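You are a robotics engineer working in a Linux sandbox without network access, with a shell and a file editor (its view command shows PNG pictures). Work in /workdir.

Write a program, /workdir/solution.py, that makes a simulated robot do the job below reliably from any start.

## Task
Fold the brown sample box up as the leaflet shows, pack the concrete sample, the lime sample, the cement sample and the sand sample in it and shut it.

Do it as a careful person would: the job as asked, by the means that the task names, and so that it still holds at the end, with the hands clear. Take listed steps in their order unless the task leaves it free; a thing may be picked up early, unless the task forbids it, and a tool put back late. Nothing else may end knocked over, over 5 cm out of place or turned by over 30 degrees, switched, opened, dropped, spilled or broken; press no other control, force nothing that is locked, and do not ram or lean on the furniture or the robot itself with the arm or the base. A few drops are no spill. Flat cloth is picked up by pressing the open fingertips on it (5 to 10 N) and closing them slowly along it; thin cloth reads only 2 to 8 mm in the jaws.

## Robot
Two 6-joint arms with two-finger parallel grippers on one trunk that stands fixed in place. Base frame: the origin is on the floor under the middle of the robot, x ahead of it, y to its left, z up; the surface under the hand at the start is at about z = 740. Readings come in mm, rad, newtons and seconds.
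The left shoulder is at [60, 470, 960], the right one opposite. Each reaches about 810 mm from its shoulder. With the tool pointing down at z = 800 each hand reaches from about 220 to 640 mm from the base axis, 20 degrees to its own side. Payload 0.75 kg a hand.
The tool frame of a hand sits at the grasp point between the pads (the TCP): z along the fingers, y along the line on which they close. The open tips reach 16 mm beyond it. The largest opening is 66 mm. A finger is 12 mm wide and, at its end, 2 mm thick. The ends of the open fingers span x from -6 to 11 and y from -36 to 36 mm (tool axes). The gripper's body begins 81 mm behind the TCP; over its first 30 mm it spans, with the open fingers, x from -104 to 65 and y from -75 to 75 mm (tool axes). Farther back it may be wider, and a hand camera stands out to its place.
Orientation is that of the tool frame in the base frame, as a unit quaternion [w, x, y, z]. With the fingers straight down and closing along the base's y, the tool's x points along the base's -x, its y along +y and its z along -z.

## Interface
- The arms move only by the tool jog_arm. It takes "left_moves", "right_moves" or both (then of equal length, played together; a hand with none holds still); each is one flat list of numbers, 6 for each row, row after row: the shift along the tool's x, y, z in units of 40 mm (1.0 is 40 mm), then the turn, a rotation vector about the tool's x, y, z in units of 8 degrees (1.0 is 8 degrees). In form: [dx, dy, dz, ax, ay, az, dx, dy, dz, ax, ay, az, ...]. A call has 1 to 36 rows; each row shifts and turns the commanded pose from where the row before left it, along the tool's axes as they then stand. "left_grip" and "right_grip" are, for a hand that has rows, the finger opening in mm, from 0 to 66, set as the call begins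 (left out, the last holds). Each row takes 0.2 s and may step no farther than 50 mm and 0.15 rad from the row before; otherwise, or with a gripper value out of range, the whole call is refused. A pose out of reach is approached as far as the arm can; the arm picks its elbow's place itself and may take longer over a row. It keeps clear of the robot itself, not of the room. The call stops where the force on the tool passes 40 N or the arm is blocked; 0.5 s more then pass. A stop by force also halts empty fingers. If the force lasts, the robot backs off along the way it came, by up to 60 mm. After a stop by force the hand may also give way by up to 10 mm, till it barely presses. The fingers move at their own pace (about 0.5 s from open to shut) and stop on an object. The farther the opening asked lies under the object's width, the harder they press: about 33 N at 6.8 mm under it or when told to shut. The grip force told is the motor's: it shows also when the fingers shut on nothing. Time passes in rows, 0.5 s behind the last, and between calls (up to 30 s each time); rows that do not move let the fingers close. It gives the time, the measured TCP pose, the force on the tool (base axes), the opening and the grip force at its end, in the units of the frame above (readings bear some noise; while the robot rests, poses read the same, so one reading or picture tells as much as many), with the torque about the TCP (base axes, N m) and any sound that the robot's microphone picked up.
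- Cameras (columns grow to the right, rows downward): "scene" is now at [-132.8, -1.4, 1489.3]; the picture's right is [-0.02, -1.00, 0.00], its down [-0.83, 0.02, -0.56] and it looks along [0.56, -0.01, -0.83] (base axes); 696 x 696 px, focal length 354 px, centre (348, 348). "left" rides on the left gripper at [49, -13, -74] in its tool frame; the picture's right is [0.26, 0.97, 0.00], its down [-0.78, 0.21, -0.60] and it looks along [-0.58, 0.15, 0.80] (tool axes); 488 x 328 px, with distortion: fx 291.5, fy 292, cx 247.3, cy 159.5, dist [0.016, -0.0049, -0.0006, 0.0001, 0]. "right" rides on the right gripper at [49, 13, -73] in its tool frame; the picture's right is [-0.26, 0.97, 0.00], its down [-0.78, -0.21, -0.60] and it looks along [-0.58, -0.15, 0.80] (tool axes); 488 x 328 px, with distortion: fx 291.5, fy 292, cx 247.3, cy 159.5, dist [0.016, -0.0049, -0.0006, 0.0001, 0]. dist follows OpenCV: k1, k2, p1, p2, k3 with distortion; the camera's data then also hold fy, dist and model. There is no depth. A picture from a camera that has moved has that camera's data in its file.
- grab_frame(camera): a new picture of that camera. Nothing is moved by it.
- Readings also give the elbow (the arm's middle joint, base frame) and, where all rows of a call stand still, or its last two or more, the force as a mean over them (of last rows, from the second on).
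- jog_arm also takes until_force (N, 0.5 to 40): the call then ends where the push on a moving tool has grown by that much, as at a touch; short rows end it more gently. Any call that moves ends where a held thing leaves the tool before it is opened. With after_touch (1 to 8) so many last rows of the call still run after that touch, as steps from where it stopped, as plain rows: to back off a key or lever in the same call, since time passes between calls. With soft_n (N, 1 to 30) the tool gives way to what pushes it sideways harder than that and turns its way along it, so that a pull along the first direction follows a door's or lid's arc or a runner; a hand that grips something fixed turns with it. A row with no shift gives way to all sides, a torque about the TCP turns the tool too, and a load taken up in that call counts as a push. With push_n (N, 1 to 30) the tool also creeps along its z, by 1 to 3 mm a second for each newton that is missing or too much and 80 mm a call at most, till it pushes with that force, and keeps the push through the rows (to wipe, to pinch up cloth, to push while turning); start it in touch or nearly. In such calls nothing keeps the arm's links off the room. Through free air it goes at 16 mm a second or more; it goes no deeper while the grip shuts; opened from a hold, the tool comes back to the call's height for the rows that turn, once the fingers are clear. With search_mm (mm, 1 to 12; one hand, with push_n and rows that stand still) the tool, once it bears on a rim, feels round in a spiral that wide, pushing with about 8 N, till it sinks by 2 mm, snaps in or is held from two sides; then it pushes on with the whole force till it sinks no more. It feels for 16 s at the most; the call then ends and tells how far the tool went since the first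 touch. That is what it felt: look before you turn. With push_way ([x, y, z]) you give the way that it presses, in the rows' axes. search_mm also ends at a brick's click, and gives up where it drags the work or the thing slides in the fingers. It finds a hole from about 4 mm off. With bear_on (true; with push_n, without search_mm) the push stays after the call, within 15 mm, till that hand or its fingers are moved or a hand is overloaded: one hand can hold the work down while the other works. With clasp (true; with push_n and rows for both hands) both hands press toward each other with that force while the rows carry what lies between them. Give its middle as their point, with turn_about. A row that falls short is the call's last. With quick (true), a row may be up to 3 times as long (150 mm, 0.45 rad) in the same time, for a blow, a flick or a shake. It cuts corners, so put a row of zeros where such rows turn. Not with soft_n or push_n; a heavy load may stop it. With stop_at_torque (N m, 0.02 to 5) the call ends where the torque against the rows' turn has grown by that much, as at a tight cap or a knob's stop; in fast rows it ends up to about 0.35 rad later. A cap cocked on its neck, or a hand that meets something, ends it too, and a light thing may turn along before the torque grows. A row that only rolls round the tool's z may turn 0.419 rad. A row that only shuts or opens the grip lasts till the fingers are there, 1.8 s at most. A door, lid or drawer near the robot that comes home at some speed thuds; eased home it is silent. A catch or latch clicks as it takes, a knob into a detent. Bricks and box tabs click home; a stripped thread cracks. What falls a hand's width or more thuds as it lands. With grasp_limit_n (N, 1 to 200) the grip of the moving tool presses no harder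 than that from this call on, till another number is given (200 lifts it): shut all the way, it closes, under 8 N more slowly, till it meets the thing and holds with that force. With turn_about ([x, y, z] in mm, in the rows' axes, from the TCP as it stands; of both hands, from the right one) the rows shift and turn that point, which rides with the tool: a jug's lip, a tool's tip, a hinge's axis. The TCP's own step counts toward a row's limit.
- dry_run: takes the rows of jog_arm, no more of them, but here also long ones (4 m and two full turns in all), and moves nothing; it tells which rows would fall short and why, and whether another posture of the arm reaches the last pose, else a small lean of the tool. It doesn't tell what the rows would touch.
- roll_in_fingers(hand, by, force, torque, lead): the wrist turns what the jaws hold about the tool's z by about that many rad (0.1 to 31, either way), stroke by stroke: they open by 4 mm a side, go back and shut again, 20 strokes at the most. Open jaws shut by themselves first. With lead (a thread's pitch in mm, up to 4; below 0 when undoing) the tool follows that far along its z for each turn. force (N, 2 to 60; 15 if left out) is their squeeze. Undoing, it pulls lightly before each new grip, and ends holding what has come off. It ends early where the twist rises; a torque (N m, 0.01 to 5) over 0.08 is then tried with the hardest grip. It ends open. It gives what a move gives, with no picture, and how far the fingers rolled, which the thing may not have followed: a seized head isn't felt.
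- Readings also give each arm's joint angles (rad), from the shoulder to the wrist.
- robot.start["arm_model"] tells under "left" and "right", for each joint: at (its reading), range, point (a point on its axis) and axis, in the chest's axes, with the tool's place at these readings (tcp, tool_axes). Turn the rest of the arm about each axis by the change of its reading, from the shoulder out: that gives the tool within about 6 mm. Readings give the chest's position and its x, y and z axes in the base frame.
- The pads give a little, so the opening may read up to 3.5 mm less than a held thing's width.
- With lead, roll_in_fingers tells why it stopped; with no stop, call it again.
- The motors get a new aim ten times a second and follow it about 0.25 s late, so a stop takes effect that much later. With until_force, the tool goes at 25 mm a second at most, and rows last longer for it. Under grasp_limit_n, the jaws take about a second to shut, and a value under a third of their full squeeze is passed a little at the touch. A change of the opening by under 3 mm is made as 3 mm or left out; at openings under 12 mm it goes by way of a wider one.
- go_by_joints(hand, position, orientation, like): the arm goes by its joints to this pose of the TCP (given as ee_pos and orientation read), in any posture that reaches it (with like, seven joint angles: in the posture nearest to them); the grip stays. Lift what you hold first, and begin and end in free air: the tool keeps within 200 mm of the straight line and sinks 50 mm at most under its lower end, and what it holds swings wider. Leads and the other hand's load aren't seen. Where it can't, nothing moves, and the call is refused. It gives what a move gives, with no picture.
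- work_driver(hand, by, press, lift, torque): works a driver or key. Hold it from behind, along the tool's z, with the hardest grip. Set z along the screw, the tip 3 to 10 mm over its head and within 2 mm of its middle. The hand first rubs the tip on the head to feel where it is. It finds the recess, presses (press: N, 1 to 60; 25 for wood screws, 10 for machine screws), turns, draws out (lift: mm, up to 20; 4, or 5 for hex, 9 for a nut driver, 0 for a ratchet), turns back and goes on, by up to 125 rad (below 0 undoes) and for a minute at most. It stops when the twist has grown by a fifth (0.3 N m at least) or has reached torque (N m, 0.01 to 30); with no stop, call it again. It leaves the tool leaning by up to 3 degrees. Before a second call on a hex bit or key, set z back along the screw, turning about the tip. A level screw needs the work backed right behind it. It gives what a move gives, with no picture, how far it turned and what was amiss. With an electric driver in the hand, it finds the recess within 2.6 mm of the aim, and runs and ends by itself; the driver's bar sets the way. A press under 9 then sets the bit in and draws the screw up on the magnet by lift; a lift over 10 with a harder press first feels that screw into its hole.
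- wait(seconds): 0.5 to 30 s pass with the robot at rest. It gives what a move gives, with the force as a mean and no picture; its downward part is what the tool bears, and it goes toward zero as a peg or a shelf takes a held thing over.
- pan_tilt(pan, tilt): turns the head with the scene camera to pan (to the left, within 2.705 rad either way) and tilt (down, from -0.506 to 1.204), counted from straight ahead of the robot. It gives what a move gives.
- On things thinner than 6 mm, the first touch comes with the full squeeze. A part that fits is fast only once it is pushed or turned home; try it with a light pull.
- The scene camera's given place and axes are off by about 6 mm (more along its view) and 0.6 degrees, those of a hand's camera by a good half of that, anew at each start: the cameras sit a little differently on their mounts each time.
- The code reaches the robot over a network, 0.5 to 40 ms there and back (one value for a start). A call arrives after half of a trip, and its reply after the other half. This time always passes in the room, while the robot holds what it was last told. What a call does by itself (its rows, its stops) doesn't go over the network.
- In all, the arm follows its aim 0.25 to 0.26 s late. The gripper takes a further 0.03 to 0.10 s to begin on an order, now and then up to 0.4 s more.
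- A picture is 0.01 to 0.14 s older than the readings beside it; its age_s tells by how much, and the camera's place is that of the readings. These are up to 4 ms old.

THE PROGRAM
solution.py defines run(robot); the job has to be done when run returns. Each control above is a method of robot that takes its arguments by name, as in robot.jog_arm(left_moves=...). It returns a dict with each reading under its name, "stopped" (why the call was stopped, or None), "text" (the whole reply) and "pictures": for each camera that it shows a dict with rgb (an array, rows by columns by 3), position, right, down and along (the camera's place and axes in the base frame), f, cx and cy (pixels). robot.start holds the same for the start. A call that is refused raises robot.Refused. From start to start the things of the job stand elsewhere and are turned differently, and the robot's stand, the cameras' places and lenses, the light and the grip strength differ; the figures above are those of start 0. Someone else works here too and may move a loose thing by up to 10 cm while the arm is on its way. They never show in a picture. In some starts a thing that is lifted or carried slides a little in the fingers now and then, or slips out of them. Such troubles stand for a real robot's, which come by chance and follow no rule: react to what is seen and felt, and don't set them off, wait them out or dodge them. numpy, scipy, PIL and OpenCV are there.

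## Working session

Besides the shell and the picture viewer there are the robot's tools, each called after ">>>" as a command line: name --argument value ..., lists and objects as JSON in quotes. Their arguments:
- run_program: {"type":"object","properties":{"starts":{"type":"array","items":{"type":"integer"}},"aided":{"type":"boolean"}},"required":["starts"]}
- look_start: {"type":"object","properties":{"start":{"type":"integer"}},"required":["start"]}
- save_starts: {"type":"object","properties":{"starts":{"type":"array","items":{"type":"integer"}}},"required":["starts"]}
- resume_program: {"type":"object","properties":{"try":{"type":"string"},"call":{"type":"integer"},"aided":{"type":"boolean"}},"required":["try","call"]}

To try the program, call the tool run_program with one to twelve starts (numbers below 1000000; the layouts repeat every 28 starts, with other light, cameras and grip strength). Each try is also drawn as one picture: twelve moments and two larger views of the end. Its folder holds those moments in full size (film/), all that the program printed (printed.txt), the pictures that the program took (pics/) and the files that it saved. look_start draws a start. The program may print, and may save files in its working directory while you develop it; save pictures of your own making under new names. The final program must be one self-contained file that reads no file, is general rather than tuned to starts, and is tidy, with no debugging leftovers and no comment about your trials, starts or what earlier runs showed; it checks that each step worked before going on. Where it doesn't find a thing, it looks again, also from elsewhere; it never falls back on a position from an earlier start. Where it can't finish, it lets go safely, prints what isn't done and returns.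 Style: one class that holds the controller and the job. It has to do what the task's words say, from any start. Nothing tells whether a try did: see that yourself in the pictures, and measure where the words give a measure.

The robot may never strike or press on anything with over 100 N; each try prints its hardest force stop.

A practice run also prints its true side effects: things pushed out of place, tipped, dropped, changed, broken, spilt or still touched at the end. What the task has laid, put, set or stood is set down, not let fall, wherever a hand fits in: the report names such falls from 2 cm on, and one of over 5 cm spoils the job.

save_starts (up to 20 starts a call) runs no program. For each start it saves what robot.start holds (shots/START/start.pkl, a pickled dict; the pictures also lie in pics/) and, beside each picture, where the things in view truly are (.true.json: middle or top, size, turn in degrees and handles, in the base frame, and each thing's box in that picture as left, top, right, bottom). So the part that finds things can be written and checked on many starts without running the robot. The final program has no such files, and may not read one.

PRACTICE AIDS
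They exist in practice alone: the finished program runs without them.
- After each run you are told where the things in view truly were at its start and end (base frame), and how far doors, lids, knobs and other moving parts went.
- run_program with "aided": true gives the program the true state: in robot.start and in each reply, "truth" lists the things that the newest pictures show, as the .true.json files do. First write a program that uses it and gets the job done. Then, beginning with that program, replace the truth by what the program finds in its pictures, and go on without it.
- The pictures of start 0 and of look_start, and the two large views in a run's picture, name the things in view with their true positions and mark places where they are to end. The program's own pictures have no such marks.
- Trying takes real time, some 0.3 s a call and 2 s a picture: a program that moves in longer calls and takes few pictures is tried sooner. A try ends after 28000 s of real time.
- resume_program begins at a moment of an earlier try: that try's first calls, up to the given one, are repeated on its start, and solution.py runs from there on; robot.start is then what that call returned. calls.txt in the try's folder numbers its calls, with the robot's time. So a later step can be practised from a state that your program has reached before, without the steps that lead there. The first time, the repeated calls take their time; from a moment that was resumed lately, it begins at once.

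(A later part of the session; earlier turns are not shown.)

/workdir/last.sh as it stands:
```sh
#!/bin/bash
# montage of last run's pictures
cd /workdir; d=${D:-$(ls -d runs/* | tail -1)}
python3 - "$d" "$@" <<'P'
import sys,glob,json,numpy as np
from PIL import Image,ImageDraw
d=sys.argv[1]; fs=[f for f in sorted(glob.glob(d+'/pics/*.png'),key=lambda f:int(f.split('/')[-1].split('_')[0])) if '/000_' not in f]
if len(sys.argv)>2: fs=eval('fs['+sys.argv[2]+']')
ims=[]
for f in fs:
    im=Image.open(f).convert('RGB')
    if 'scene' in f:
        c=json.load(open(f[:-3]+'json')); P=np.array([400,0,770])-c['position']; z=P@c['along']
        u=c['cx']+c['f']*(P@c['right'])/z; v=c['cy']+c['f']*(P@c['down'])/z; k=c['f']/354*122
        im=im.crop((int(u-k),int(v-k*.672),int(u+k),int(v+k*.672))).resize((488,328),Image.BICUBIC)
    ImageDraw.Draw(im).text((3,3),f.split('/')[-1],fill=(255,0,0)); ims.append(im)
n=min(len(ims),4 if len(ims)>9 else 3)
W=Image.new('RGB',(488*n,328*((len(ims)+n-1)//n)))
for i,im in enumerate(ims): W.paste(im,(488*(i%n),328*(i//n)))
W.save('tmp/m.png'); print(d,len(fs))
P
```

>>> run_program --starts '[0]' --aided true

```text
start 0: the program ran to its end; ended at 27 s after 20 calls; force stops 0; side effects: parcel is still touched; picture: runs/010_start0/film.png
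truly, at the start (base frame, mm): brown sample box middle [389.0, -81.0, 741.0], turned -6.0 degrees; concrete sample middle [363.0, -315.0, 754.0], turned 24.0 degrees; brown sample box inside top [390.0, -79.0, 743.0], turned -6.0 degrees; lime sample middle [431.0, 248.0, 756.0], turned 72.0 degrees; cement sample middle [579.0, -413.0, 756.0], turned -174.0 degrees; sand sample middle [308.0, 218.0, 756.0], turned -118.0 degrees; brown sample box back wall middle [399.0, 12.0, 741.0], turned to -0.0 degrees (shut 90.0, open 0.0); brown sample box lid middle [407.0, 100.0, 741.0], turned to 0.0 degrees (shut 90.0, open 0.0); brown sample box left back ear middle [286.0, 23.0, 741.0], turned to 0.0 degrees (shut 90.0, open 0.0); brown sample box left lid wing middle [305.0, 113.0, 741.0], turned to 0.0 degrees (shut 90.0, open 0.0); brown sample box inner wall middle [375.0, -223.0, 741.0], turned to 0.0 degrees (shut 90.0, open 0.0); brown sample box wall top middle [378.0, -198.0, 741.0], turned to -0.0 degrees (shut 90.0, open 0.0); brown sample box front wall middle [380.0, -174.0, 741.0], turned to -0.0 degrees (shut 90.0, open 0.0); brown sample box left front ear middle [268.0, -164.0, 741.0], turned to -0.0 degrees (shut 90.0, open 0.0); brown sample box left side middle [277.0, -70.0, 741.0], turned to 0.0 degrees (shut 90.0, open 0.0); brown sample box lid flap middle [416.0, 183.0, 741.0], turned to 0.0 degrees (shut 90.0, open 0.0)
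truly, at the end (base frame, mm): brown sample box middle [389.0, -75.0, 741.0], turned -5.0 degrees; concrete sample middle [363.0, -315.0, 754.0], turned 24.0 degrees; brown sample box inside top [389.0, -74.0, 743.0], turned -5.0 degrees; lime sample middle [431.0, 248.0, 756.0], turned 72.0 degrees; cement sample middle [579.0, -413.0, 756.0], turned -174.0 degrees; sand sample middle [308.0, 218.0, 756.0], turned -118.0 degrees; brown sample box right side middle [501.0, -86.0, 741.0], turned to 0.1 degrees (shut 90.0, open 0.0); brown sample box left side middle [281.0, -65.0, 756.0], turned to 40.7 degrees (shut 90.0, open 0.0); brown sample box back wall middle [397.0, 18.0, 741.0], turned to 0.1 degrees (shut 90.0, open 0.0); brown sample box right back ear middle [510.0, 7.0, 742.0], turned to 0.1 degrees (shut 90.0, open 0.0); brown sample box left back ear middle [290.0, 27.0, 755.0], turned to 0.1 degrees (shut 90.0, open 0.0); brown sample box left front ear middle [273.0, -160.0, 756.0], turned to -0.0 degrees (shut 90.0, open 0.0); brown sample box front wall middle [380.0, -168.0, 742.0], turned to 0.2 degrees (shut 90.0, open 0.0); brown sample box right front ear middle [492.0, -181.0, 742.0], turned to 0.0 degrees (shut 90.0, open 0.0); brown sample box wall top middle [378.0, -193.0, 742.0], turned to -0.0 degrees (shut 90.0, open 0.0); brown sample box inner wall middle [376.0, -217.0, 742.0], turned to -0.0 degrees (shut 90.0, open 0.0)
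truly, parts that move: brown sample box back wall turns from 90 (shut) to 0 (open) degrees: -0 at the start, -0 to 0.1 on the way, 0.1 at the end; brown sample box lid turns from 90 (shut) to 0 (open) degrees: 0 at the start, 0 to 0 on the way, -0 at the end; brown sample box left back ear turns from 90 (shut) to 0 (open) degrees: 0 at the start, 0 to 0.1 on the way, 0.1 at the end; brown sample box left lid wing turns from 90 (shut) to 0 (open) degrees: 0 at the start, 0 to 0 on the way, 0 at the end; brown sample box inner wall turns from 90 (shut) to 0 (open) degrees: 0 at the start, 0 to 0 on the way, -0 at the end; brown sample box wall top turns from 90 (shut) to 0 (open) degrees: -0 at the start, -0 to -0 on the way, -0 at the end; brown sample box front wall turns from 90 (shut) to 0 (open) degrees: -0 at the start, -0 to 0.2 on the way, 0.2 at the end; brown sample box left front ear turns from 90 (shut) to 0 (open) degrees: -0 at the start, -0 to -0 on the way, -0 at the end
```

```bash
cd /workdir && ./last.sh; cat $(ls -d runs/* | tail -1)/log.txt
```

```text
runs/010_start0 4
[4] l at[50.4 11.1 118.3] e[0.4 1.1 -1.7] r[0. -0. -0.] F[-9. 7. 0.] w0.0 r at[-145.9 10. 118.7] e[1.1 -0. -1.3] r[-0. -0. -0.] F[-2. -6. 1.] w66.1  box[389.0, -81.0, 741.0] -6.0 t0  
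[5] l at[50.8 10.8 28.8] e[0.8 0.8 -1.2] r[0. 0. 0.] F[-7. 8. 2.] w0.0  box[389.0, -81.0, 741.0] -6.0 t0  
[6] l at[51.6 10.3 8.7] e[1.6 0.3 0.7] r[0. 0. 0.] F[-8. 7. 4.] w0.0  box[390.0, -81.0, 741.0] -6.0 t0  
[8] l at[51.4 9.9 7.6] e[1.4 -0.1 0.6] r[3. -5. -4.] F[5. -9. 28.] w0.0  box[389.0, -80.0, 741.0] -6.0 t0  
[12] r at[-141.5 9.5 -0.8] e[1.5 -0.5 0.2] r[-0. -0. 0.] F[-1. -2. 10.] w66.1  box[389.0, -80.0, 741.0] -6.0 t0  
[13] r at[-141.6 9.5 -0.9] e[1.4 -0.5 0.1] r[-0. -0. 0.] F[-2. -0. 14.] w65.8  box[389.0, -80.0, 741.0] -6.0 t0  
[14] l at[49.5 10.8 7.5] e[-0.5 0.8 0.5] r[4. -5. -5.] F[18. -15. 22.] w0.0 r at[-137.4 9.8 -0.6] e[-2.4 -0.2 0.4] r[-1. -2. 3.] F[-19. -10. 13.] w66.1  box[388.0, -78.0, 741.0] -6.0 t0  
pic right box[388.0, -78.0, 741.0] -6.0 t0 
[15] r at[-137. 10.2 -0.5] e[-2. 0.2 0.5] r[-1. -2. 4.] F[-18. -9. 8.] w66.1  box[388.0, -77.0, 741.0] -6.0 t0  
[16] a10 r at[-136.1 11.  2.2] e[-1.8 1. -4.3] r[-1. -2. 3.] F[-16. 2. -5.] w66.1  box[389.0, -76.0, 741.0] -5.0 t0 ls=4 
[18] a20 r at[-135.4 11.1 8.4] e[-3.1 1.1 -5.5] r[-1. -2. 4.] F[-15. 2. -6.] w66.1  box[389.0, -76.0, 741.0] -5.0 t0 ls=12 
[19] a30 r at[-132.6 11.1 17. ] e[-3.4 1.1 -3.8] r[-1. -3. 4.] F[-15. 1. -4.] w66.1  box[389.0, -76.0, 741.0] -5.0 t0 ls=24 
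[21] a45 r at[-123.9 11.6 30. ] e[-1.6 1.6 0.2] r[-1. -3. 4.] F[-13. -2. 4.] w66.1  box[389.0, -76.0, 741.0] -5.0 t0 ls=45 
[23] a60 r at[-101. 11.5 43. ] e[12.3 1.5 6.4] r[-0. -3. 2.] F[-6. 3. 6.] w66.1  box[389.0, -76.0, 741.0] -5.0 t0 ls=80 
[24] a75 r at[-79.5 1.4 44.2] e[23.2 -8.6 3.2] r[-1. -2. -0.] F[-2. -6. 1.] w66.1  box[389.0, -75.0, 741.0] -5.0 t0 ls=41 
[26] a90 r at[-80.9 1.4 35.7] e[10.6 -8.6 -6.8] r[-1. -1. -0.] F[-2. -7. 1.] w66.1  box[389.0, -75.0, 741.0] -5.0 t0 ls=41 
pic right box[389.0, -75.0, 741.0] -5.0 t0 ls=41
pic scene box[389.0, -75.0, 741.0] -5.0 t0 ls=41
[27] r at[-139.1 8.6 65.1] e[0.9 -1.4 -4.9] r[-1. -0. -0.] F[2. 7. -3.] w66.1  box[389.0, -75.0, 741.0] -5.0 t0 ls=41 
pic right box[389.0, -75.0, 741.0] -5.0 t0 ls=41
```

View /workdir/tmp/m.png

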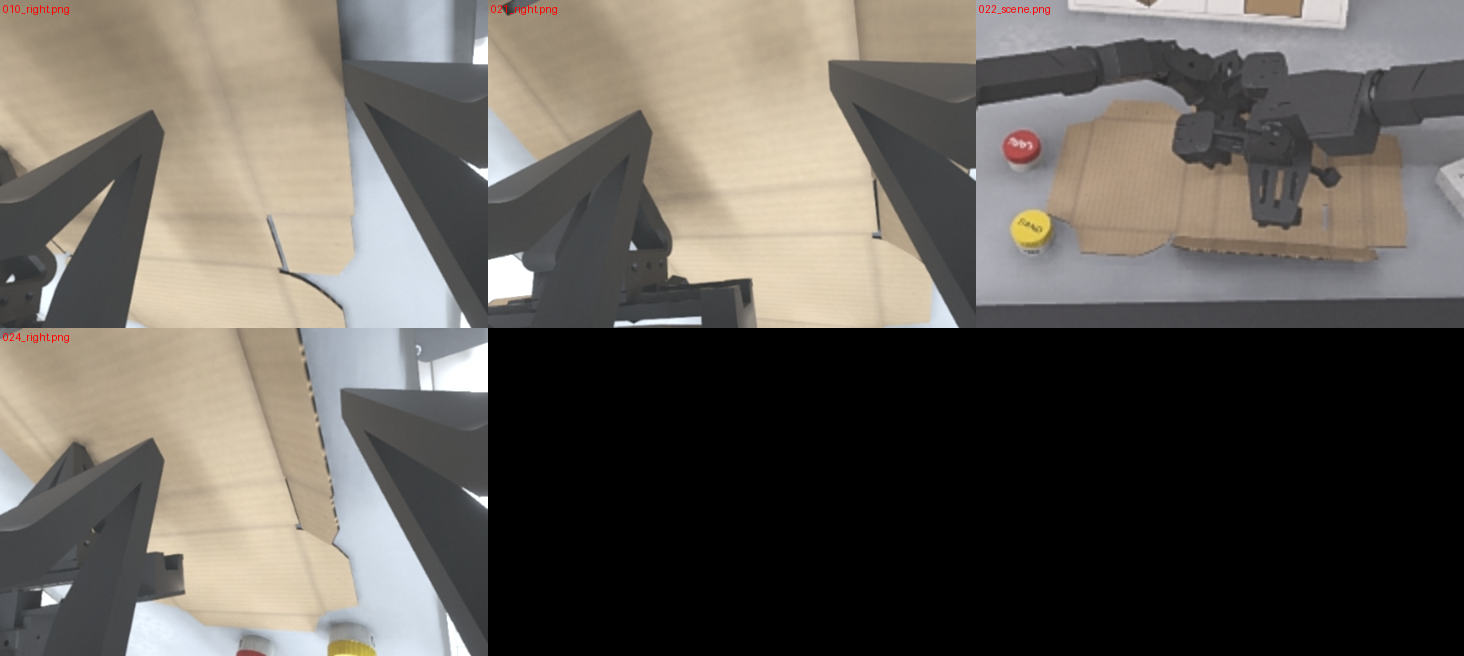

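```bash
cd /workdir; ls; cat lib0.py; cat lib1.py
```

```text
fit0.py
last.sh
lib0.py
lib1.py
mont.py
pics
runs
shots
solution.py
start0
tmp
import numpy as np, time, json, pickle
from scipy.spatial.transform import Rotation as Rot
np.set_printoptions(precision=2,suppress=True,linewidth=150)
def Rq(q): return Rot.from_quat([q[1],q[2],q[3],q[0]]).as_matrix()
def unit(v): v=np.array(v,float); return v/np.linalg.norm(v)
def frame(z,y):
    z=unit(z); y=np.array(y,float); y=unit(y-z*(y@z)); return np.column_stack([np.cross(y,z),y,z])
def Rx(a): c,s=np.cos(a),np.sin(a); return np.array([[1,0,0],[0,c,-s],[0,s,c]])
def Ry(a): c,s=np.cos(a),np.sin(a); return np.array([[c,0,s],[0,1,0],[-s,0,c]])
def Rz(a): c,s=np.cos(a),np.sin(a); return np.array([[c,-s,0],[s,c,0],[0,0,1]])
SH={'left':np.array([60,470,960.]),'right':np.array([60,-470,960.])}
LO=np.array([-3.054,-1.815,0.035,-3.054,-1.833,-3.054]);HI=np.array([3.054,1.222,3.107,3.054,2.199,3.054])
def fk(h,q):
    R=Rz(q[0])@Ry(q[1]); e=SH[h]+R@[59.55,0,300]; R=R@Ry(q[2]); w=e+R@[0,0,300]
    R=R@Rz(q[3])@Ry(q[4])@Rz(q[5]); return w+R[:,2]*199.8,R,e,w
def q6(h,a):
    s=-1 if h=='left' else 1
    return np.array([s*a[0],a[1],a[3],s*a[4],a[5],s*a[6]])
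def ik(h,p,R):
    w=np.array(p)-199.8*R[:,2]-SH[h]; q0=np.arctan2(w[1],w[0]); r=np.hypot(w[0],w[1]); d=np.linalg.norm(w)
    a=np.hypot(59.55,300);b=300;o=np.arctan2(59.55,300)
    c=(d*d-a*a-b*b)/(2*a*b)
    if abs(c)>1: return None
    g=np.arccos(c); q2=g+o; q1=np.arctan2(r,w[2])-np.arctan2(b*np.sin(g),a+b*np.cos(g))-o
    M=(Rz(q0)@Ry(q1+q2)).T@R
    q4=np.arccos(np.clip(M[2,2],-1,1)); q3=np.arctan2(M[1,2],M[0,2]); q5=np.arctan2(M[2,1],-M[2,0])
    return np.array([q0,q1,q2,q3,q4,q5])
def ok(h,p,R):
    q=ik(h,p,R); return q is not None and (q>LO).all() and (q<HI).all()
CAMP={'left':np.array([49,-13,-74.]),'right':np.array([49,13,-73.])}
CAMR={'left':np.array([[0.26,0.97,0],[-0.78,0.21,-0.6],[-0.58,0.15,0.8]]).T,'right':np.array([[-0.26,0.97,0],[-0.78,-0.21,-0.6],[-0.58,-0.15,0.8]]).T}
def campose(h,target,look,dist,y):
    C=Rot.from_matrix(CAMR[h]).as_matrix()
    z=unit(look); x=np.array(y,float); x=unit(x-z*(x@z)); W=np.column_stack([x,np.cross(z,x),z])
    R=W@C.T; return np.array(target)-z*dist-R@CAMP[h],R
class B:
    def __init__(s,robot):
        s.r=robot; s.last=robot.start
        s.cmd={h:(np.array(s.last[h+'_ee_pos'],float),Rq(s.last[h+'_orientation'])) for h in('left','right')}
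    def pose(s,h): return np.array(s.last[h+'_ee_pos'],float),Rq(s.last[h+'_orientation'])
    def go(s,step=30,**kw):
        tg={h:kw.pop(h) for h in('left','right') if h in kw}
        n=1
        for h,(p,R) in tg.items():
            if not ok(h,p,R): print('UNREACH',h,p,ik(h,p,R)); return
            p0,R0=s.cmd[h]
            n=max(n,int(np.ceil(np.linalg.norm(p-p0)/step)),int(np.ceil(Rot.from_matrix(R0.T@R).magnitude()/0.12)))
        for h,(p,R) in tg.items():
            p0,R0=s.cmd[h]; rv=Rot.from_matrix(R0.T@R).as_rotvec()/n; d=(np.array(p)-p0)/n
            rows=[];Rc=R0
            for i in range(n):
                rows+=list(Rc.T@d/40)+list(np.degrees(rv)/8); Rc=Rc@Rot.from_rotvec(rv).as_matrix()
            kw[h+'_moves']=[float(x) for x in rows]; s.cmd[h]=(np.array(p,float),R)
        s.last=s.r.jog_arm(**kw)
        for h in tg:
            p,R=s.pose(h); print(h,'cmd',s.cmd[h][0].round(1),'err',(p-s.cmd[h][0]).round(1),np.degrees(Rot.from_matrix(R@s.cmd[h][1].T).as_rotvec()).round(1),s.last[h+'_contact_force'],s.last['stopped'],s.last['text'].split('clock')[0])
        return s.last
def short(n): return n.replace('brown sample box','').strip()
class X(B):
    """experiment helper in the box frame"""
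    def __init__(s,robot):
        super().__init__(robot); s.T={}; s.upd(robot.start); s.w={h:66 for h in SH}; s.log=[]
        s.setbox()
    def upd(s,r):
        s.seen={short(t['name']):t for t in r.get('truth',[])}; s.T.update(s.seen)
    def setbox(s):
        t=s.T['']; s.o=np.array([t['centre'][0],t['centre'][1],740.]); s.Rb=Rz(np.radians(t['yaw']))
    def P(s,u,v,z): return s.o+s.Rb@np.array([u,v,z],float)
    def tool(s,tip,z,y,off=(2.5,0,16)):
        R=s.Rb@frame(z,y); return s.P(*tip)-R@np.array(off,float),R
    def angles(s):
        t=s.T['']
        return f"box{t['centre']} {t['yaw']} t{t['tilt']} "+' '.join(f"{''.join(w[0] for w in n.split())}={t['now']:.0f}" for n,t in s.seen.items() if 'now' in t and abs(t['now'])>0.4)
    def path(s,step=30,turn=0.12,tag='',**kw):
        tg={h:kw.pop(h) for h in('left','right') if h in kw}
        tg={h:(v if isinstance(v,list) else [v]) for h,v in tg.items()}
        m=max(len(v) for v in tg.values()); rows={h:[] for h in tg}
        for k in range(m):
            n=1
            for h,v in tg.items():
                p,R=v[min(k,len(v)-1)]
                if not ok(h,p,R): print('UNREACH',h,p,ik(h,p,R))
                p0,R0=s.cmd[h]
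                n=max(n,int(np.ceil(np.linalg.norm(p-p0)/step-1e-6)),int(np.ceil(Rot.from_matrix(R0.T@R).magnitude()/turn)))
            for h,v in tg.items():
                p,R=v[min(k,len(v)-1)]
                p0,R0=s.cmd[h]; rv=Rot.from_matrix(R0.T@R).as_rotvec()/n; d=(np.array(p)-p0)/n; Rc=R0
                for i in range(n):
                    rows[h].append(list(Rc.T@d/40)+list(np.degrees(rv)/8)); Rc=Rc@Rot.from_rotvec(rv).as_matrix()
                s.cmd[h]=(np.array(p,float),R)
        N=len(next(iter(rows.values())))
        for i in range(0,N,36):
            s.last=s.r.jog_arm(**{h+'_moves':[float(x) for r in rows[h][i:i+36] for x in r] for h in rows},**kw)
        s.upd(s.last); s.show(tg,tag)
        return s.last
    def show(s,hs,tag=''):
        o=f"[{s.last['clock']:.0f}] {tag} "
        for h in hs:
            p,R=s.pose(h); o+=f"{h[0]} err{(s.Rb.T@(p-s.cmd[h][0])).round(1)} r{np.degrees(s.Rb.T@Rot.from_matrix(R@s.cmd[h][1].T).as_rotvec()).round(1)} F{(s.Rb.T@s.last[h+'_contact_force']).round(0)} w{s.last[h+'_width']} "
        ex=[l for l in s.last['text'].split('\n') if not l.startswith(('left','right','clock','chest','head','truth'))]
        print(o,s.angles(),s.last['stopped'] or '',*ex)
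    def pic(s,c):
        r=s.r.grab_frame(camera=c); s.upd(r); print('pic',c,s.angles()); s.log.append((c,s.last,r)); return r
    def save(s): pickle.dump(s.log,open('log.pkl','wb'))
def tilt(a,az):
    "tool z for a hand whose top leans by a degrees toward azimuth az"
    a,az=np.radians([a,az]); return [-np.sin(a)*np.cos(az),-np.sin(a)*np.sin(az),-np.cos(a)]
def jac(h,q):
    p,R,e,w=fk(h,q); R0=Rz(q[0]);R2=R0@Ry(q[1]+q[2]);R3=R2@Rz(q[3])
    ax=[np.array([0,0,1.]),R0[:,1],R0[:,1],R2[:,2],R3[:,1],R[:,2]];pt=[SH[h],SH[h],e,w,w,w]
    return np.array([np.r_[np.cross(a,p-o)/1000,a] for a,o in zip(ax,pt)]).T
KP=np.array([43,265,227,10.4,37,10.4])
DEAD=np.array([1.5,11.5,8,4,5,4])*1e-3
BIAS=np.array([0,-2,0,0,-1.5,0])*1e-3
LOG=[]
def log(*a):
    LOG.append(' '.join(str(x) for x in a)); open('log.txt','w').write('\n'.join(LOG)+'\n')
class C(X):
    def __init__(s,robot):
        super().__init__(robot)
        s.des={h:s.cmd[h]+(np.zeros(3),np.zeros(3)) for h in SH}; s.play={h:np.zeros(6) for h in SH}; s.q={h:ik(h,*s.cmd[h]) for h in SH}
        s.trim={h:np.zeros(6) for h in SH}; s.data=[]; s.dp={h:np.zeros(3) for h in SH}
        try:
            st=pickle.loads(STATE)
            for k in st: setattr(s,k,st[k])
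        except NameError: pass
    def wp(s,tip,z,y,off=(2.5,0,16),F=(0,0,0)):
        R=s.Rb@frame(z,y); return s.P(*tip),R,np.array(off,float),s.Rb@np.array(F,float)
    def aim(s,h,w):
        p,R,off,F=w; q=ik(h,p+s.dp[h]-R@off,R)
        if q is None: raise Exception(f'unreach {h} {p}')
        if (q<LO).any() or (q>HI).any(): log('LIMIT',h,q)
        s.play[h]=np.clip(s.play[h]+(q-s.q[h])/(DEAD*.25),-1,1); s.q[h]=q
        tau=jac(h,q).T@np.r_[F,np.cross(R@off/1000,F)]
        return fk(h,q+tau/KP+DEAD*s.play[h]+BIAS+s.trim[h])[:2]
    def mv(s,step=30,turn=0.1,tag='',n=1,**kw):
        tg={h:kw.pop(h) for h in('left','right') if h in kw}
        tg={h:(v if isinstance(v,list) else [v]) for h,v in tg.items()}
        m=max(len(v) for v in tg.values()); cm={h:[] for h in tg}
        for k in range(m):
            N=n; seg={}
            for h,v in tg.items():
                p,R,off,F=v[min(k,len(v)-1)]; p0,R0,off0,F0=s.des[h]; p0=p0+R0@(off-off0)
                rv=Rot.from_matrix(R0.T@R).as_rotvec(); seg[h]=(p0,p,R0,rv,off,F0,F); s.des[h]=(p,R,off,F)
                N=max(N,int(np.ceil(np.linalg.norm(p-p0)/step-1e-6)),int(np.ceil(np.linalg.norm(rv)/turn)),int(np.ceil(np.linalg.norm(F-F0)/3)))
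            for h,(p0,p,R0,rv,off,F0,F) in seg.items():
                for t in np.arange(1,N+1)/N: cm[h].append(s.aim(h,(p0+(p-p0)*t,R0@Rot.from_rotvec(rv*t).as_matrix(),off,F0+(F-F0)*t)))
        show=s.show; s.show=lambda *a:None
        s.path(step=49,turn=.148,**cm,**kw); s.show=show; s.show(tg,tag)
        s.data.append((tag,dict(s.cmd),dict(s.des),{k:v for k,v in s.last.items() if k not in('pictures','text')}))
    def tip(s,h):
        p,R=s.pose(h); return s.Rb.T@(p+R@s.des[h][2]-s.o-s.dp[h])
    def show(s,hs,tag=''):
        o=f"[{s.last['clock']:.0f}] {tag} "
        for h in hs:
            p,R=s.pose(h); o+=f"{h[0]} at{s.tip(h).round(1)} e{(s.tip(h)-s.Rb.T@(s.des[h][0]-s.o)).round(1)} r{np.degrees(s.Rb.T@Rot.from_matrix(R@s.des[h][1].T).as_rotvec()).round(0)} F{(s.Rb.T@s.last[h+'_contact_force']).round(0)} w{s.last[h+'_width']} "
        ex=[l for l in s.last['text'].split('\n') if not l.startswith(('left','right','clock','chest','head','truth'))]
        log(o.replace('  ',' ').replace('  ',' ').replace('[ ','['),s.angles(),s.last['stopped'] or '',*ex)
    def pic(s,c):
        r=s.r.grab_frame(camera=c); s.upd(r); log('pic',c,s.angles()); s.log.append((c,s.last,r)); return r
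    def save(s): pickle.dump(s.log,open('log.pkl','wb')); pickle.dump(s.data,open('data.pkl','wb'))
```

```bash
cd /workdir; tail -n 60 solution.py; cat last.sh; cat mont.py; cat fit0.py; ls runs; ls runs/010_start0 runs/010_start0/pics | head -50
```

```text
            st=pickle.loads(STATE)
            for k in st: setattr(s,k,st[k])
        except NameError: pass
    def wp(s,tip,z,y,off=(2.5,0,16),F=(0,0,0)):
        R=s.Rb@frame(z,y); return s.P(*tip),R,np.array(off,float),s.Rb@np.array(F,float)
    def aim(s,h,w):
        p,R,off,F=w; q=ik(h,p+s.dp[h]-R@off,R)
        if q is None: raise Exception(f'unreach {h} {p}')
        if (q<LO).any() or (q>HI).any(): log('LIMIT',h,q)
        s.play[h]=np.clip(s.play[h]+(q-s.q[h])/(DEAD*.25),-1,1); s.q[h]=q
        tau=jac(h,q).T@np.r_[F,np.cross(R@off/1000,F)]
        return fk(h,q+tau/KP+DEAD*s.play[h]+BIAS+s.trim[h])[:2]
    def mv(s,step=30,turn=0.1,tag='',n=1,**kw):
        tg={h:kw.pop(h) for h in('left','right') if h in kw}
        tg={h:(v if isinstance(v,list) else [v]) for h,v in tg.items()}
        m=max(len(v) for v in tg.values()); cm={h:[] for h in tg}
        for k in range(m):
            N=n; seg={}
            for h,v in tg.items():
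                p,R,off,F=v[min(k,len(v)-1)]; p0,R0,off0,F0=s.des[h]; p0=p0+R0@(off-off0)
                rv=Rot.from_matrix(R0.T@R).as_rotvec(); seg[h]=(p0,p,R0,rv,off,F0,F); s.des[h]=(p,R,off,F)
                N=max(N,int(np.ceil(np.linalg.norm(p-p0)/step-1e-6)),int(np.ceil(np.linalg.norm(rv)/turn)),int(np.ceil(np.linalg.norm(F-F0)/3)))
            for h,(p0,p,R0,rv,off,F0,F) in seg.items():
                for t in np.arange(1,N+1)/N: cm[h].append(s.aim(h,(p0+(p-p0)*t,R0@Rot.from_rotvec(rv*t).as_matrix(),off,F0+(F-F0)*t)))
        show=s.show; s.show=lambda *a:None
        s.path(step=49,turn=.148,**cm,**kw); s.show=show; s.show(tg,tag)
        s.data.append((tag,dict(s.cmd),dict(s.des),{k:v for k,v in s.last.items() if k not in('pictures','text')}))
    def tip(s,h):
        p,R=s.pose(h); return s.Rb.T@(p+R@s.des[h][2]-s.o-s.dp[h])
    def show(s,hs,tag=''):
        o=f"[{s.last['clock']:.0f}] {tag} "
        for h in hs:
            p,R=s.pose(h); o+=f"{h[0]} at{s.tip(h).round(1)} e{(s.tip(h)-s.Rb.T@(s.des[h][0]-s.o)).round(1)} r{np.degrees(s.Rb.T@Rot.from_matrix(R@s.des[h][1].T).as_rotvec()).round(0)} F{(s.Rb.T@s.last[h+'_contact_force']).round(0)} w{s.last[h+'_width']} "
        ex=[l for l in s.last['text'].split('\n') if not l.startswith(('left','right','clock','chest','head','truth'))]
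        log(o.replace('  ',' ').replace('  ',' ').replace('[ ','['),s.angles(),s.last['stopped'] or '',*ex)
    def pic(s,c):
        r=s.r.grab_frame(camera=c); s.upd(r); log('pic',c,s.angles()); s.log.append((c,s.last,r)); return r
    def save(s): pickle.dump(s.log,open('log.pkl','wb')); pickle.dump(s.data,open('data.pkl','wb'))
def run(robot):
    b=C(robot)
    H=lambda z,f=0,fu=0:b.wp((50,10,z),tilt(42,100),[1,0,0],F=(fu,0,-f))
    F=lambda u,z,f=(0,0,0),t=15:b.wp((u,10,z),tilt(t,180),[-1,0,0],(2.5,33,16),f)
    b.mv(left=H(120),left_grip=0,right=F(-147,120))
    b.mv(left=H(30));b.mv(left=H(8),step=8)
    b.mv(left=H(7,22))
    b.setbox()
    b.mv(right=[F(-143,10),F(-143,-1)],step=10)
    b.mv(right=F(-143,-1,(0,0,-4)))
    b.mv(right=F(-135,-1,(6,0,-4)),left=H(7,22,-3),step=2)
    b.pic('right')
    b.mv(right=F(-135,-1,(6,0,0)))
    for aa in ((0,5,10),(15,20),(25,30),(35,40,45),(50,55,60),(65,70,75),(80,85,90)):
        L=[]
        for a in aa:
            c,sn=np.cos(np.radians(a)),np.sin(np.radians(a)); r=6; t=2
            L.append(F(-91.5-43.5*c,43.5*sn-1,(r*c+sn*t,0,-r*sn+c*t)))
        b.mv(right=L,step=2,tag=f'a{a}')
    b.pic('right'); b.pic('scene')
    b.mv(right=F(-140,70)); b.pic('right')
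    b.save()
#!/bin/bash
# montage of last run's pictures
cd /workdir; d=${D:-$(ls -d runs/* | tail -1)}
python3 - "$d" "$@" <<'P'
import sys,glob,json,numpy as np
from PIL import Image,ImageDraw
d=sys.argv[1]; fs=[f for f in sorted(glob.glob(d+'/pics/*.png'),key=lambda f:int(f.split('/')[-1].split('_')[0])) if '/000_' not in f]
if len(sys.argv)>2: fs=eval('fs['+sys.argv[2]+']')
ims=[]
for f in fs:
    im=Image.open(f).convert('RGB')
    if 'scene' in f:
        c=json.load(open(f[:-3]+'json')); P=np.array([400,0,770])-c['position']; z=P@c['along']
        u=c['cx']+c['f']*(P@c['right'])/z; v=c['cy']+c['f']*(P@c['down'])/z; k=c['f']/354*122
        im=im.crop((int(u-k),int(v-k*.672),int(u+k),int(v+k*.672))).resize((488,328),Image.BICUBIC)
    ImageDraw.Draw(im).text((3,3),f.split('/')[-1],fill=(255,0,0)); ims.append(im)
n=min(len(ims),4 if len(ims)>9 else 3)
W=Image.new('RGB',(488*n,328*((len(ims)+n-1)//n)))
for i,im in enumerate(ims): W.paste(im,(488*(i%n),328*(i//n)))
W.save('tmp/m.png'); print(d,len(fs))
P
import sys,glob
from PIL import Image, ImageDraw
def mont(files,out,cols=3,scale=1.0,rot=False,crop=None):
    ims=[]
    for f in files:
        im=Image.open(f).convert('RGB')
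        if crop: im=im.crop(crop)
        if rot: im=im.rotate(180)
        if scale!=1: im=im.resize((int(im.width*scale),int(im.height*scale)),Image.LANCZOS)
        ImageDraw.Draw(im).text((3,3),f.split('/')[-1],fill=(255,0,0))
        ims.append(im)
    w=max(i.width for i in ims);h=max(i.height for i in ims)
    W=Image.new('RGB',(w*min(cols,len(ims)),h*((len(ims)+cols-1)//cols)))
    for i,im in enumerate(ims): W.paste(im,(w*(i%cols),h*(i//cols)))
    W.save(out)
if __name__=='__main__':
    import argparse
    a=argparse.ArgumentParser();a.add_argument('f',nargs='+');a.add_argument('-o',default='/workdir/tmp/m.png');a.add_argument('-c',type=int,default=3);a.add_argument('-s',type=float,default=1);a.add_argument('-r',action='store_true');a.add_argument('-k',type=int,nargs=4)
    a=a.parse_args(); mont(a.f,a.o,a.c,a.s,a.r,a.k)
from lib0 import *
import cv2
from scipy.optimize import least_squares
HALF=[(0,282),(71.7,282),(82.5,248),(87,248),(87,239),(123.5,227.3),(123.5,157.7),(113,139),(98,124),(87,120.7),(87,115),(92,115),(95,117.3),(124,117.3),(134,100),(134,68.2),(135.4,68.2),(135.4,-68.2),(134.5,-68.2),(134.5,-104),(123,-124),(95,-124),(93,-114.5),(88,-114.5),(88,-162.7),(70,-162.7),(69,-165),(36,-165),(35,-162.7),(0,-162.7)]
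def outline(H=HALF): return np.array(H+[(-u,v) for u,v in H[-2:0:-1]])
def project(c,P,R=None,p=None):
    if R is None: R=np.column_stack([c['right'],c['down'],c['along']]);p=c['position']
    d=(P-p)@R; z=np.maximum(d[...,2],1); x=d[...,0]/z;y=d[...,1]/z
    if 'dist' in c:
        k1,k2,p1,p2,k3=c['dist'];r=np.minimum(x*x+y*y,2);k=1+k1*r+k2*r*r+k3*r**3
        x,y=x*k+2*p1*x*y+p2*(r+2*x*x),y*k+p1*(r+2*y*y)+2*p2*x*y
    return np.stack([c['cx']+c['f']*x,c['cy']+c.get('fy',c['f'])*y],-1)
def samp(im,uv): 
    uv=uv.astype(np.float32); return cv2.remap(im,uv[...,0],uv[...,1],cv2.INTER_LINEAR,borderMode=cv2.BORDER_CONSTANT,borderValue=np.nan)
def fitcam(c,o,Rb,H=HALF):
    im=c['rgb'].astype(np.float32); L=im.mean(2); ch=cv2.GaussianBlur((im[...,0]-im[...,2])/(L+10),(0,0),.8)
    dark=cv2.erode((cv2.GaussianBlur(L,(0,0),1)<0.55*np.percentile(L,80)).astype(np.uint8),np.ones((5,5)))
    ch[cv2.dilate(dark,np.ones((13,13)))>0]=np.nan
    O=outline(H);P=[];N=[]
    for a,b in zip(O,np.roll(O,-1,0)):
        l=np.linalg.norm(b-a);n=int(l/3)
        if l<8: continue
        for t in (np.arange(n)+.5)/n: P.append(a+(b-a)*t);N.append([-(b-a)[1]/l,(b-a)[0]/l])
    P=np.array(P);N=np.array(N);W=lambda P,z=2.9:o+np.c_[P,np.zeros(len(P))+z]@Rb.T
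    R0=Rot.from_matrix(np.column_stack([c['right'],c['down'],c['along']])).as_matrix();p0=c['position']
    piv=p0+R0[:,2]*90
    def cam(x): 
        D=Rot.from_rotvec(x[3:]/100).as_matrix(); return D@R0,piv+D@(p0-piv)+x[:3]
    x=np.zeros(6)
    for rad in (45,30,20,12,6,4,3,3):
        R,p=cam(x); facing=((p-W(P))@Rb)[:,:2]; Z=np.where((facing*N).sum(1)>0,1.,2.9)
        a=project(c,W(P,Z),R,p); t=project(c,W(P+N@[[0,1],[-1,0]],Z),R,p)-a; n=t@np.array([[0,-1],[1,0]]); n/=np.linalg.norm(n,axis=1)[:,None]; n*=np.sign((n*(project(c,W(P+N,Z),R,p)-a)).sum(1))[:,None]
        s=np.arange(-rad-2,rad+2.01,.5); pr=samp(ch,a[:,None]+n[:,None]*s[:,None]); g=np.nan_to_num(pr[:,:-8]-pr[:,8:]); g2=np.nan_to_num(pr[:,2:-6]-pr[:,6:-2])+g*.5
        k=g2.argmax(1); good=(g[np.arange(len(k)),k]>0.12)&(k>0)&(k<g.shape[1]-1)
        tgt=a+n*s[k+4][:,None]
        if good.sum()<15: return None
        f=lambda x:np.r_[((project(c,W(P,Z)[good],*cam(x))-tgt[good])*n[good]).sum(1),x*.1]
        r=least_squares(f,x,loss='cauchy',f_scale=max(rad/6,.6)); x=r.x
    return x,cam(x),good.sum(),np.median(np.abs(r.fun[:-6])),np.sqrt(np.diag(np.linalg.inv(r.jac.T@r.jac)))
003_start0
004_start0
005_start0
006_start0
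007_start0
007_start17
007_start21
008_start0
009_start0
010_start0
runs/010_start0:
calls.txt
data.pkl
film
film.png
log.pkl
log.txt
pics
printed.txt
solution.py

runs/010_start0/pics:
000_left.json
000_left.png
000_right.json
000_right.png
000_scene.json
000_scene.png
010_right.json
010_right.png
021_right.json
021_right.png
022_scene.json
022_scene.png
024_right.json
024_right.png
```

View /workdir/runs/010_start0/film.png

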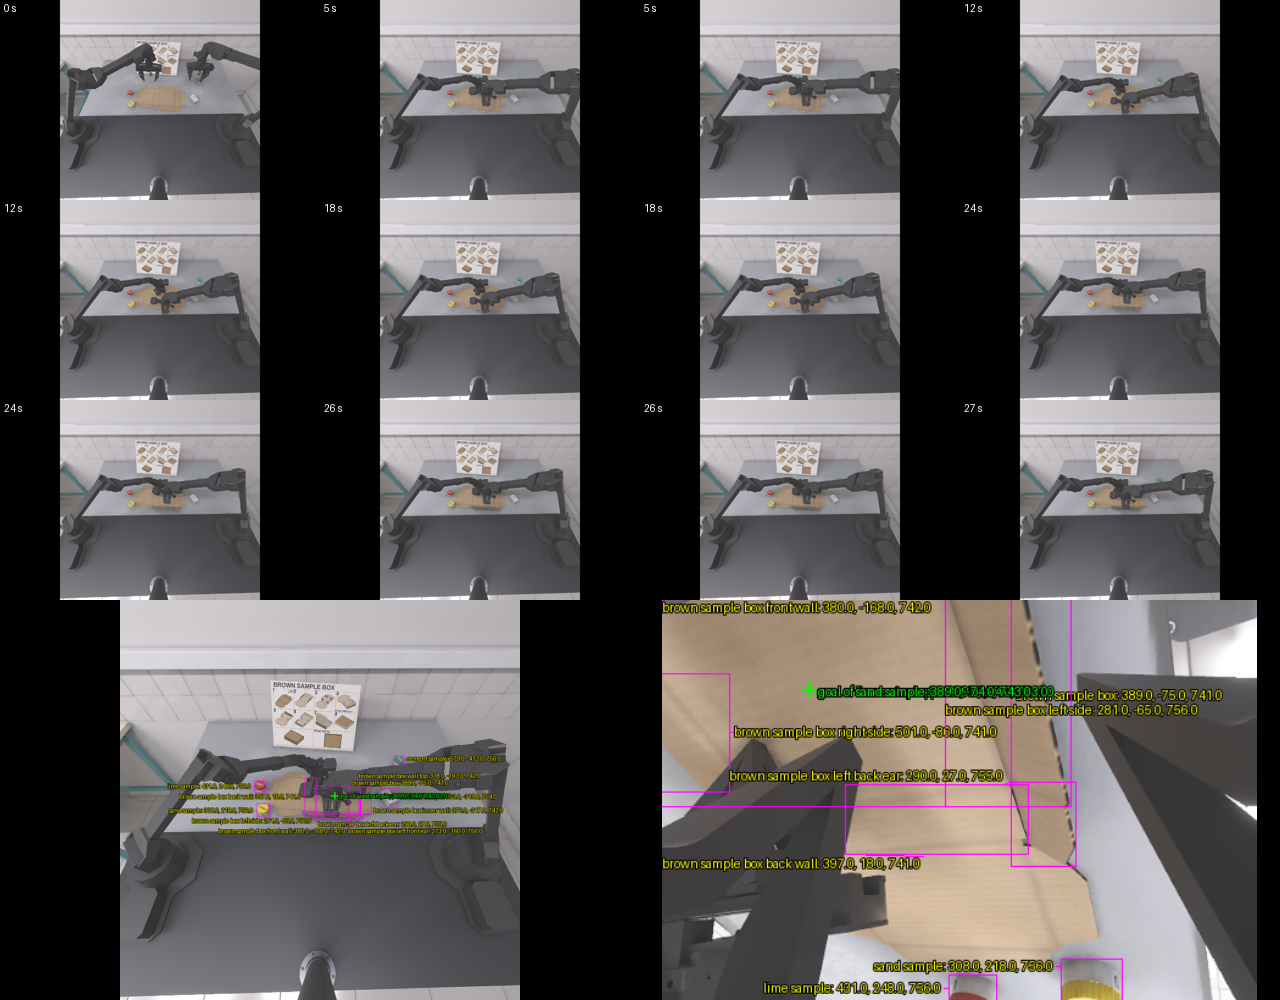

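```bash
cd /workdir; cat runs/010_start0/log.txt; cat runs/010_start0/calls.txt | cut -c1-150; ls tmp; python3 -c "
import json
for t in json.load(open('shots/0/pics/000_scene.true.json')): print(t)
" | cut -c1-400
```

```text
[4] l at[50.4 11.1 118.3] e[0.4 1.1 -1.7] r[0. -0. -0.] F[-9. 7. 0.] w0.0 r at[-145.9 10. 118.7] e[1.1 -0. -1.3] r[-0. -0. -0.] F[-2. -6. 1.] w66.1  box[389.0, -81.0, 741.0] -6.0 t0  
[5] l at[50.8 10.8 28.8] e[0.8 0.8 -1.2] r[0. 0. 0.] F[-7. 8. 2.] w0.0  box[389.0, -81.0, 741.0] -6.0 t0  
[6] l at[51.6 10.3 8.7] e[1.6 0.3 0.7] r[0. 0. 0.] F[-8. 7. 4.] w0.0  box[390.0, -81.0, 741.0] -6.0 t0  
[8] l at[51.4 9.9 7.6] e[1.4 -0.1 0.6] r[3. -5. -4.] F[5. -9. 28.] w0.0  box[389.0, -80.0, 741.0] -6.0 t0  
[12] r at[-141.5 9.5 -0.8] e[1.5 -0.5 0.2] r[-0. -0. 0.] F[-1. -2. 10.] w66.1  box[389.0, -80.0, 741.0] -6.0 t0  
[13] r at[-141.6 9.5 -0.9] e[1.4 -0.5 0.1] r[-0. -0. 0.] F[-2. -0. 14.] w65.8  box[389.0, -80.0, 741.0] -6.0 t0  
[14] l at[49.5 10.8 7.5] e[-0.5 0.8 0.5] r[4. -5. -5.] F[18. -15. 22.] w0.0 r at[-137.4 9.8 -0.6] e[-2.4 -0.2 0.4] r[-1. -2. 3.] F[-19. -10. 13.] w66.1  box[388.0, -78.0, 741.0] -6.0 t0  
pic right box[388.0, -78.0, 741.0] -6.0 t0 
[15] r at[-137. 10.2 -0.5] e[-2. 0.2 0.5] r[-1. -2. 4.] F[-18. -9. 8.] w66.1  box[388.0, -77.0, 741.0] -6.0 t0  
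[16] a10 r at[-136.1 11.  2.2] e[-1.8 1. -4.3] r[-1. -2. 3.] F[-16. 2. -5.] w66.1  box[389.0, -76.0, 741.0] -5.0 t0 ls=4 
[18] a20 r at[-135.4 11.1 8.4] e[-3.1 1.1 -5.5] r[-1. -2. 4.] F[-15. 2. -6.] w66.1  box[389.0, -76.0, 741.0] -5.0 t0 ls=12 
[19] a30 r at[-132.6 11.1 17. ] e[-3.4 1.1 -3.8] r[-1. -3. 4.] F[-15. 1. -4.] w66.1  box[389.0, -76.0, 741.0] -5.0 t0 ls=24 
[21] a45 r at[-123.9 11.6 30. ] e[-1.6 1.6 0.2] r[-1. -3. 4.] F[-13. -2. 4.] w66.1  box[389.0, -76.0, 741.0] -5.0 t0 ls=45 
[23] a60 r at[-101. 11.5 43. ] e[12.3 1.5 6.4] r[-0. -3. 2.] F[-6. 3. 6.] w66.1  box[389.0, -76.0, 741.0] -5.0 t0 ls=80 
[24] a75 r at[-79.5 1.4 44.2] e[23.2 -8.6 3.2] r[-1. -2. -0.] F[-2. -6. 1.] w66.1  box[389.0, -75.0, 741.0] -5.0 t0 ls=41 
[26] a90 r at[-80.9 1.4 35.7] e[10.6 -8.6 -6.8] r[-1. -1. -0.] F[-2. -7. 1.] w66.1  box[389.0, -75.0, 741.0] -5.0 t0 ls=41 
pic right box[389.0, -75.0, 741.0] -5.0 t0 ls=41
pic scene box[389.0, -75.0, 741.0] -5.0 t0 ls=41
[27] r at[-139.1 8.6 65.1] e[0.9 -1.4 -4.9] r[-1. -0. -0.] F[2. 7. -3.] w66.1  box[389.0, -75.0, 741.0] -5.0 t0 ls=41 
pic right box[389.0, -75.0, 741.0] -5.0 t0 ls=41
1 4.2 s jog_arm
2 5.3 s jog_arm
3 6.4 s jog_arm
4 8.5 s jog_arm
5 11.8 s jog_arm
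6 12.7 s jog_arm
7 14.1 s jog_arm
8 14.1 s grab_frame
9 15.0 s jog_arm
10 16.5 s jog_arm
11 17.8 s jog_arm
12 19.1 s jog_arm
13 20.9 s jog_arm
14 22.6 s jog_arm
15 24.4 s jog_arm
16 26.1 s jog_arm
17 26.1 s grab_frame
18 26.1 s grab_frame
19 27.3 s jog_arm
20 27.3 s grab_frame
all0.png
all1.png
avg.png
avg.py
f1.py
geo.py
id.py
id2.py
k.py
list.py
m.png
ortho.py
res.pkl
time_s
things
```

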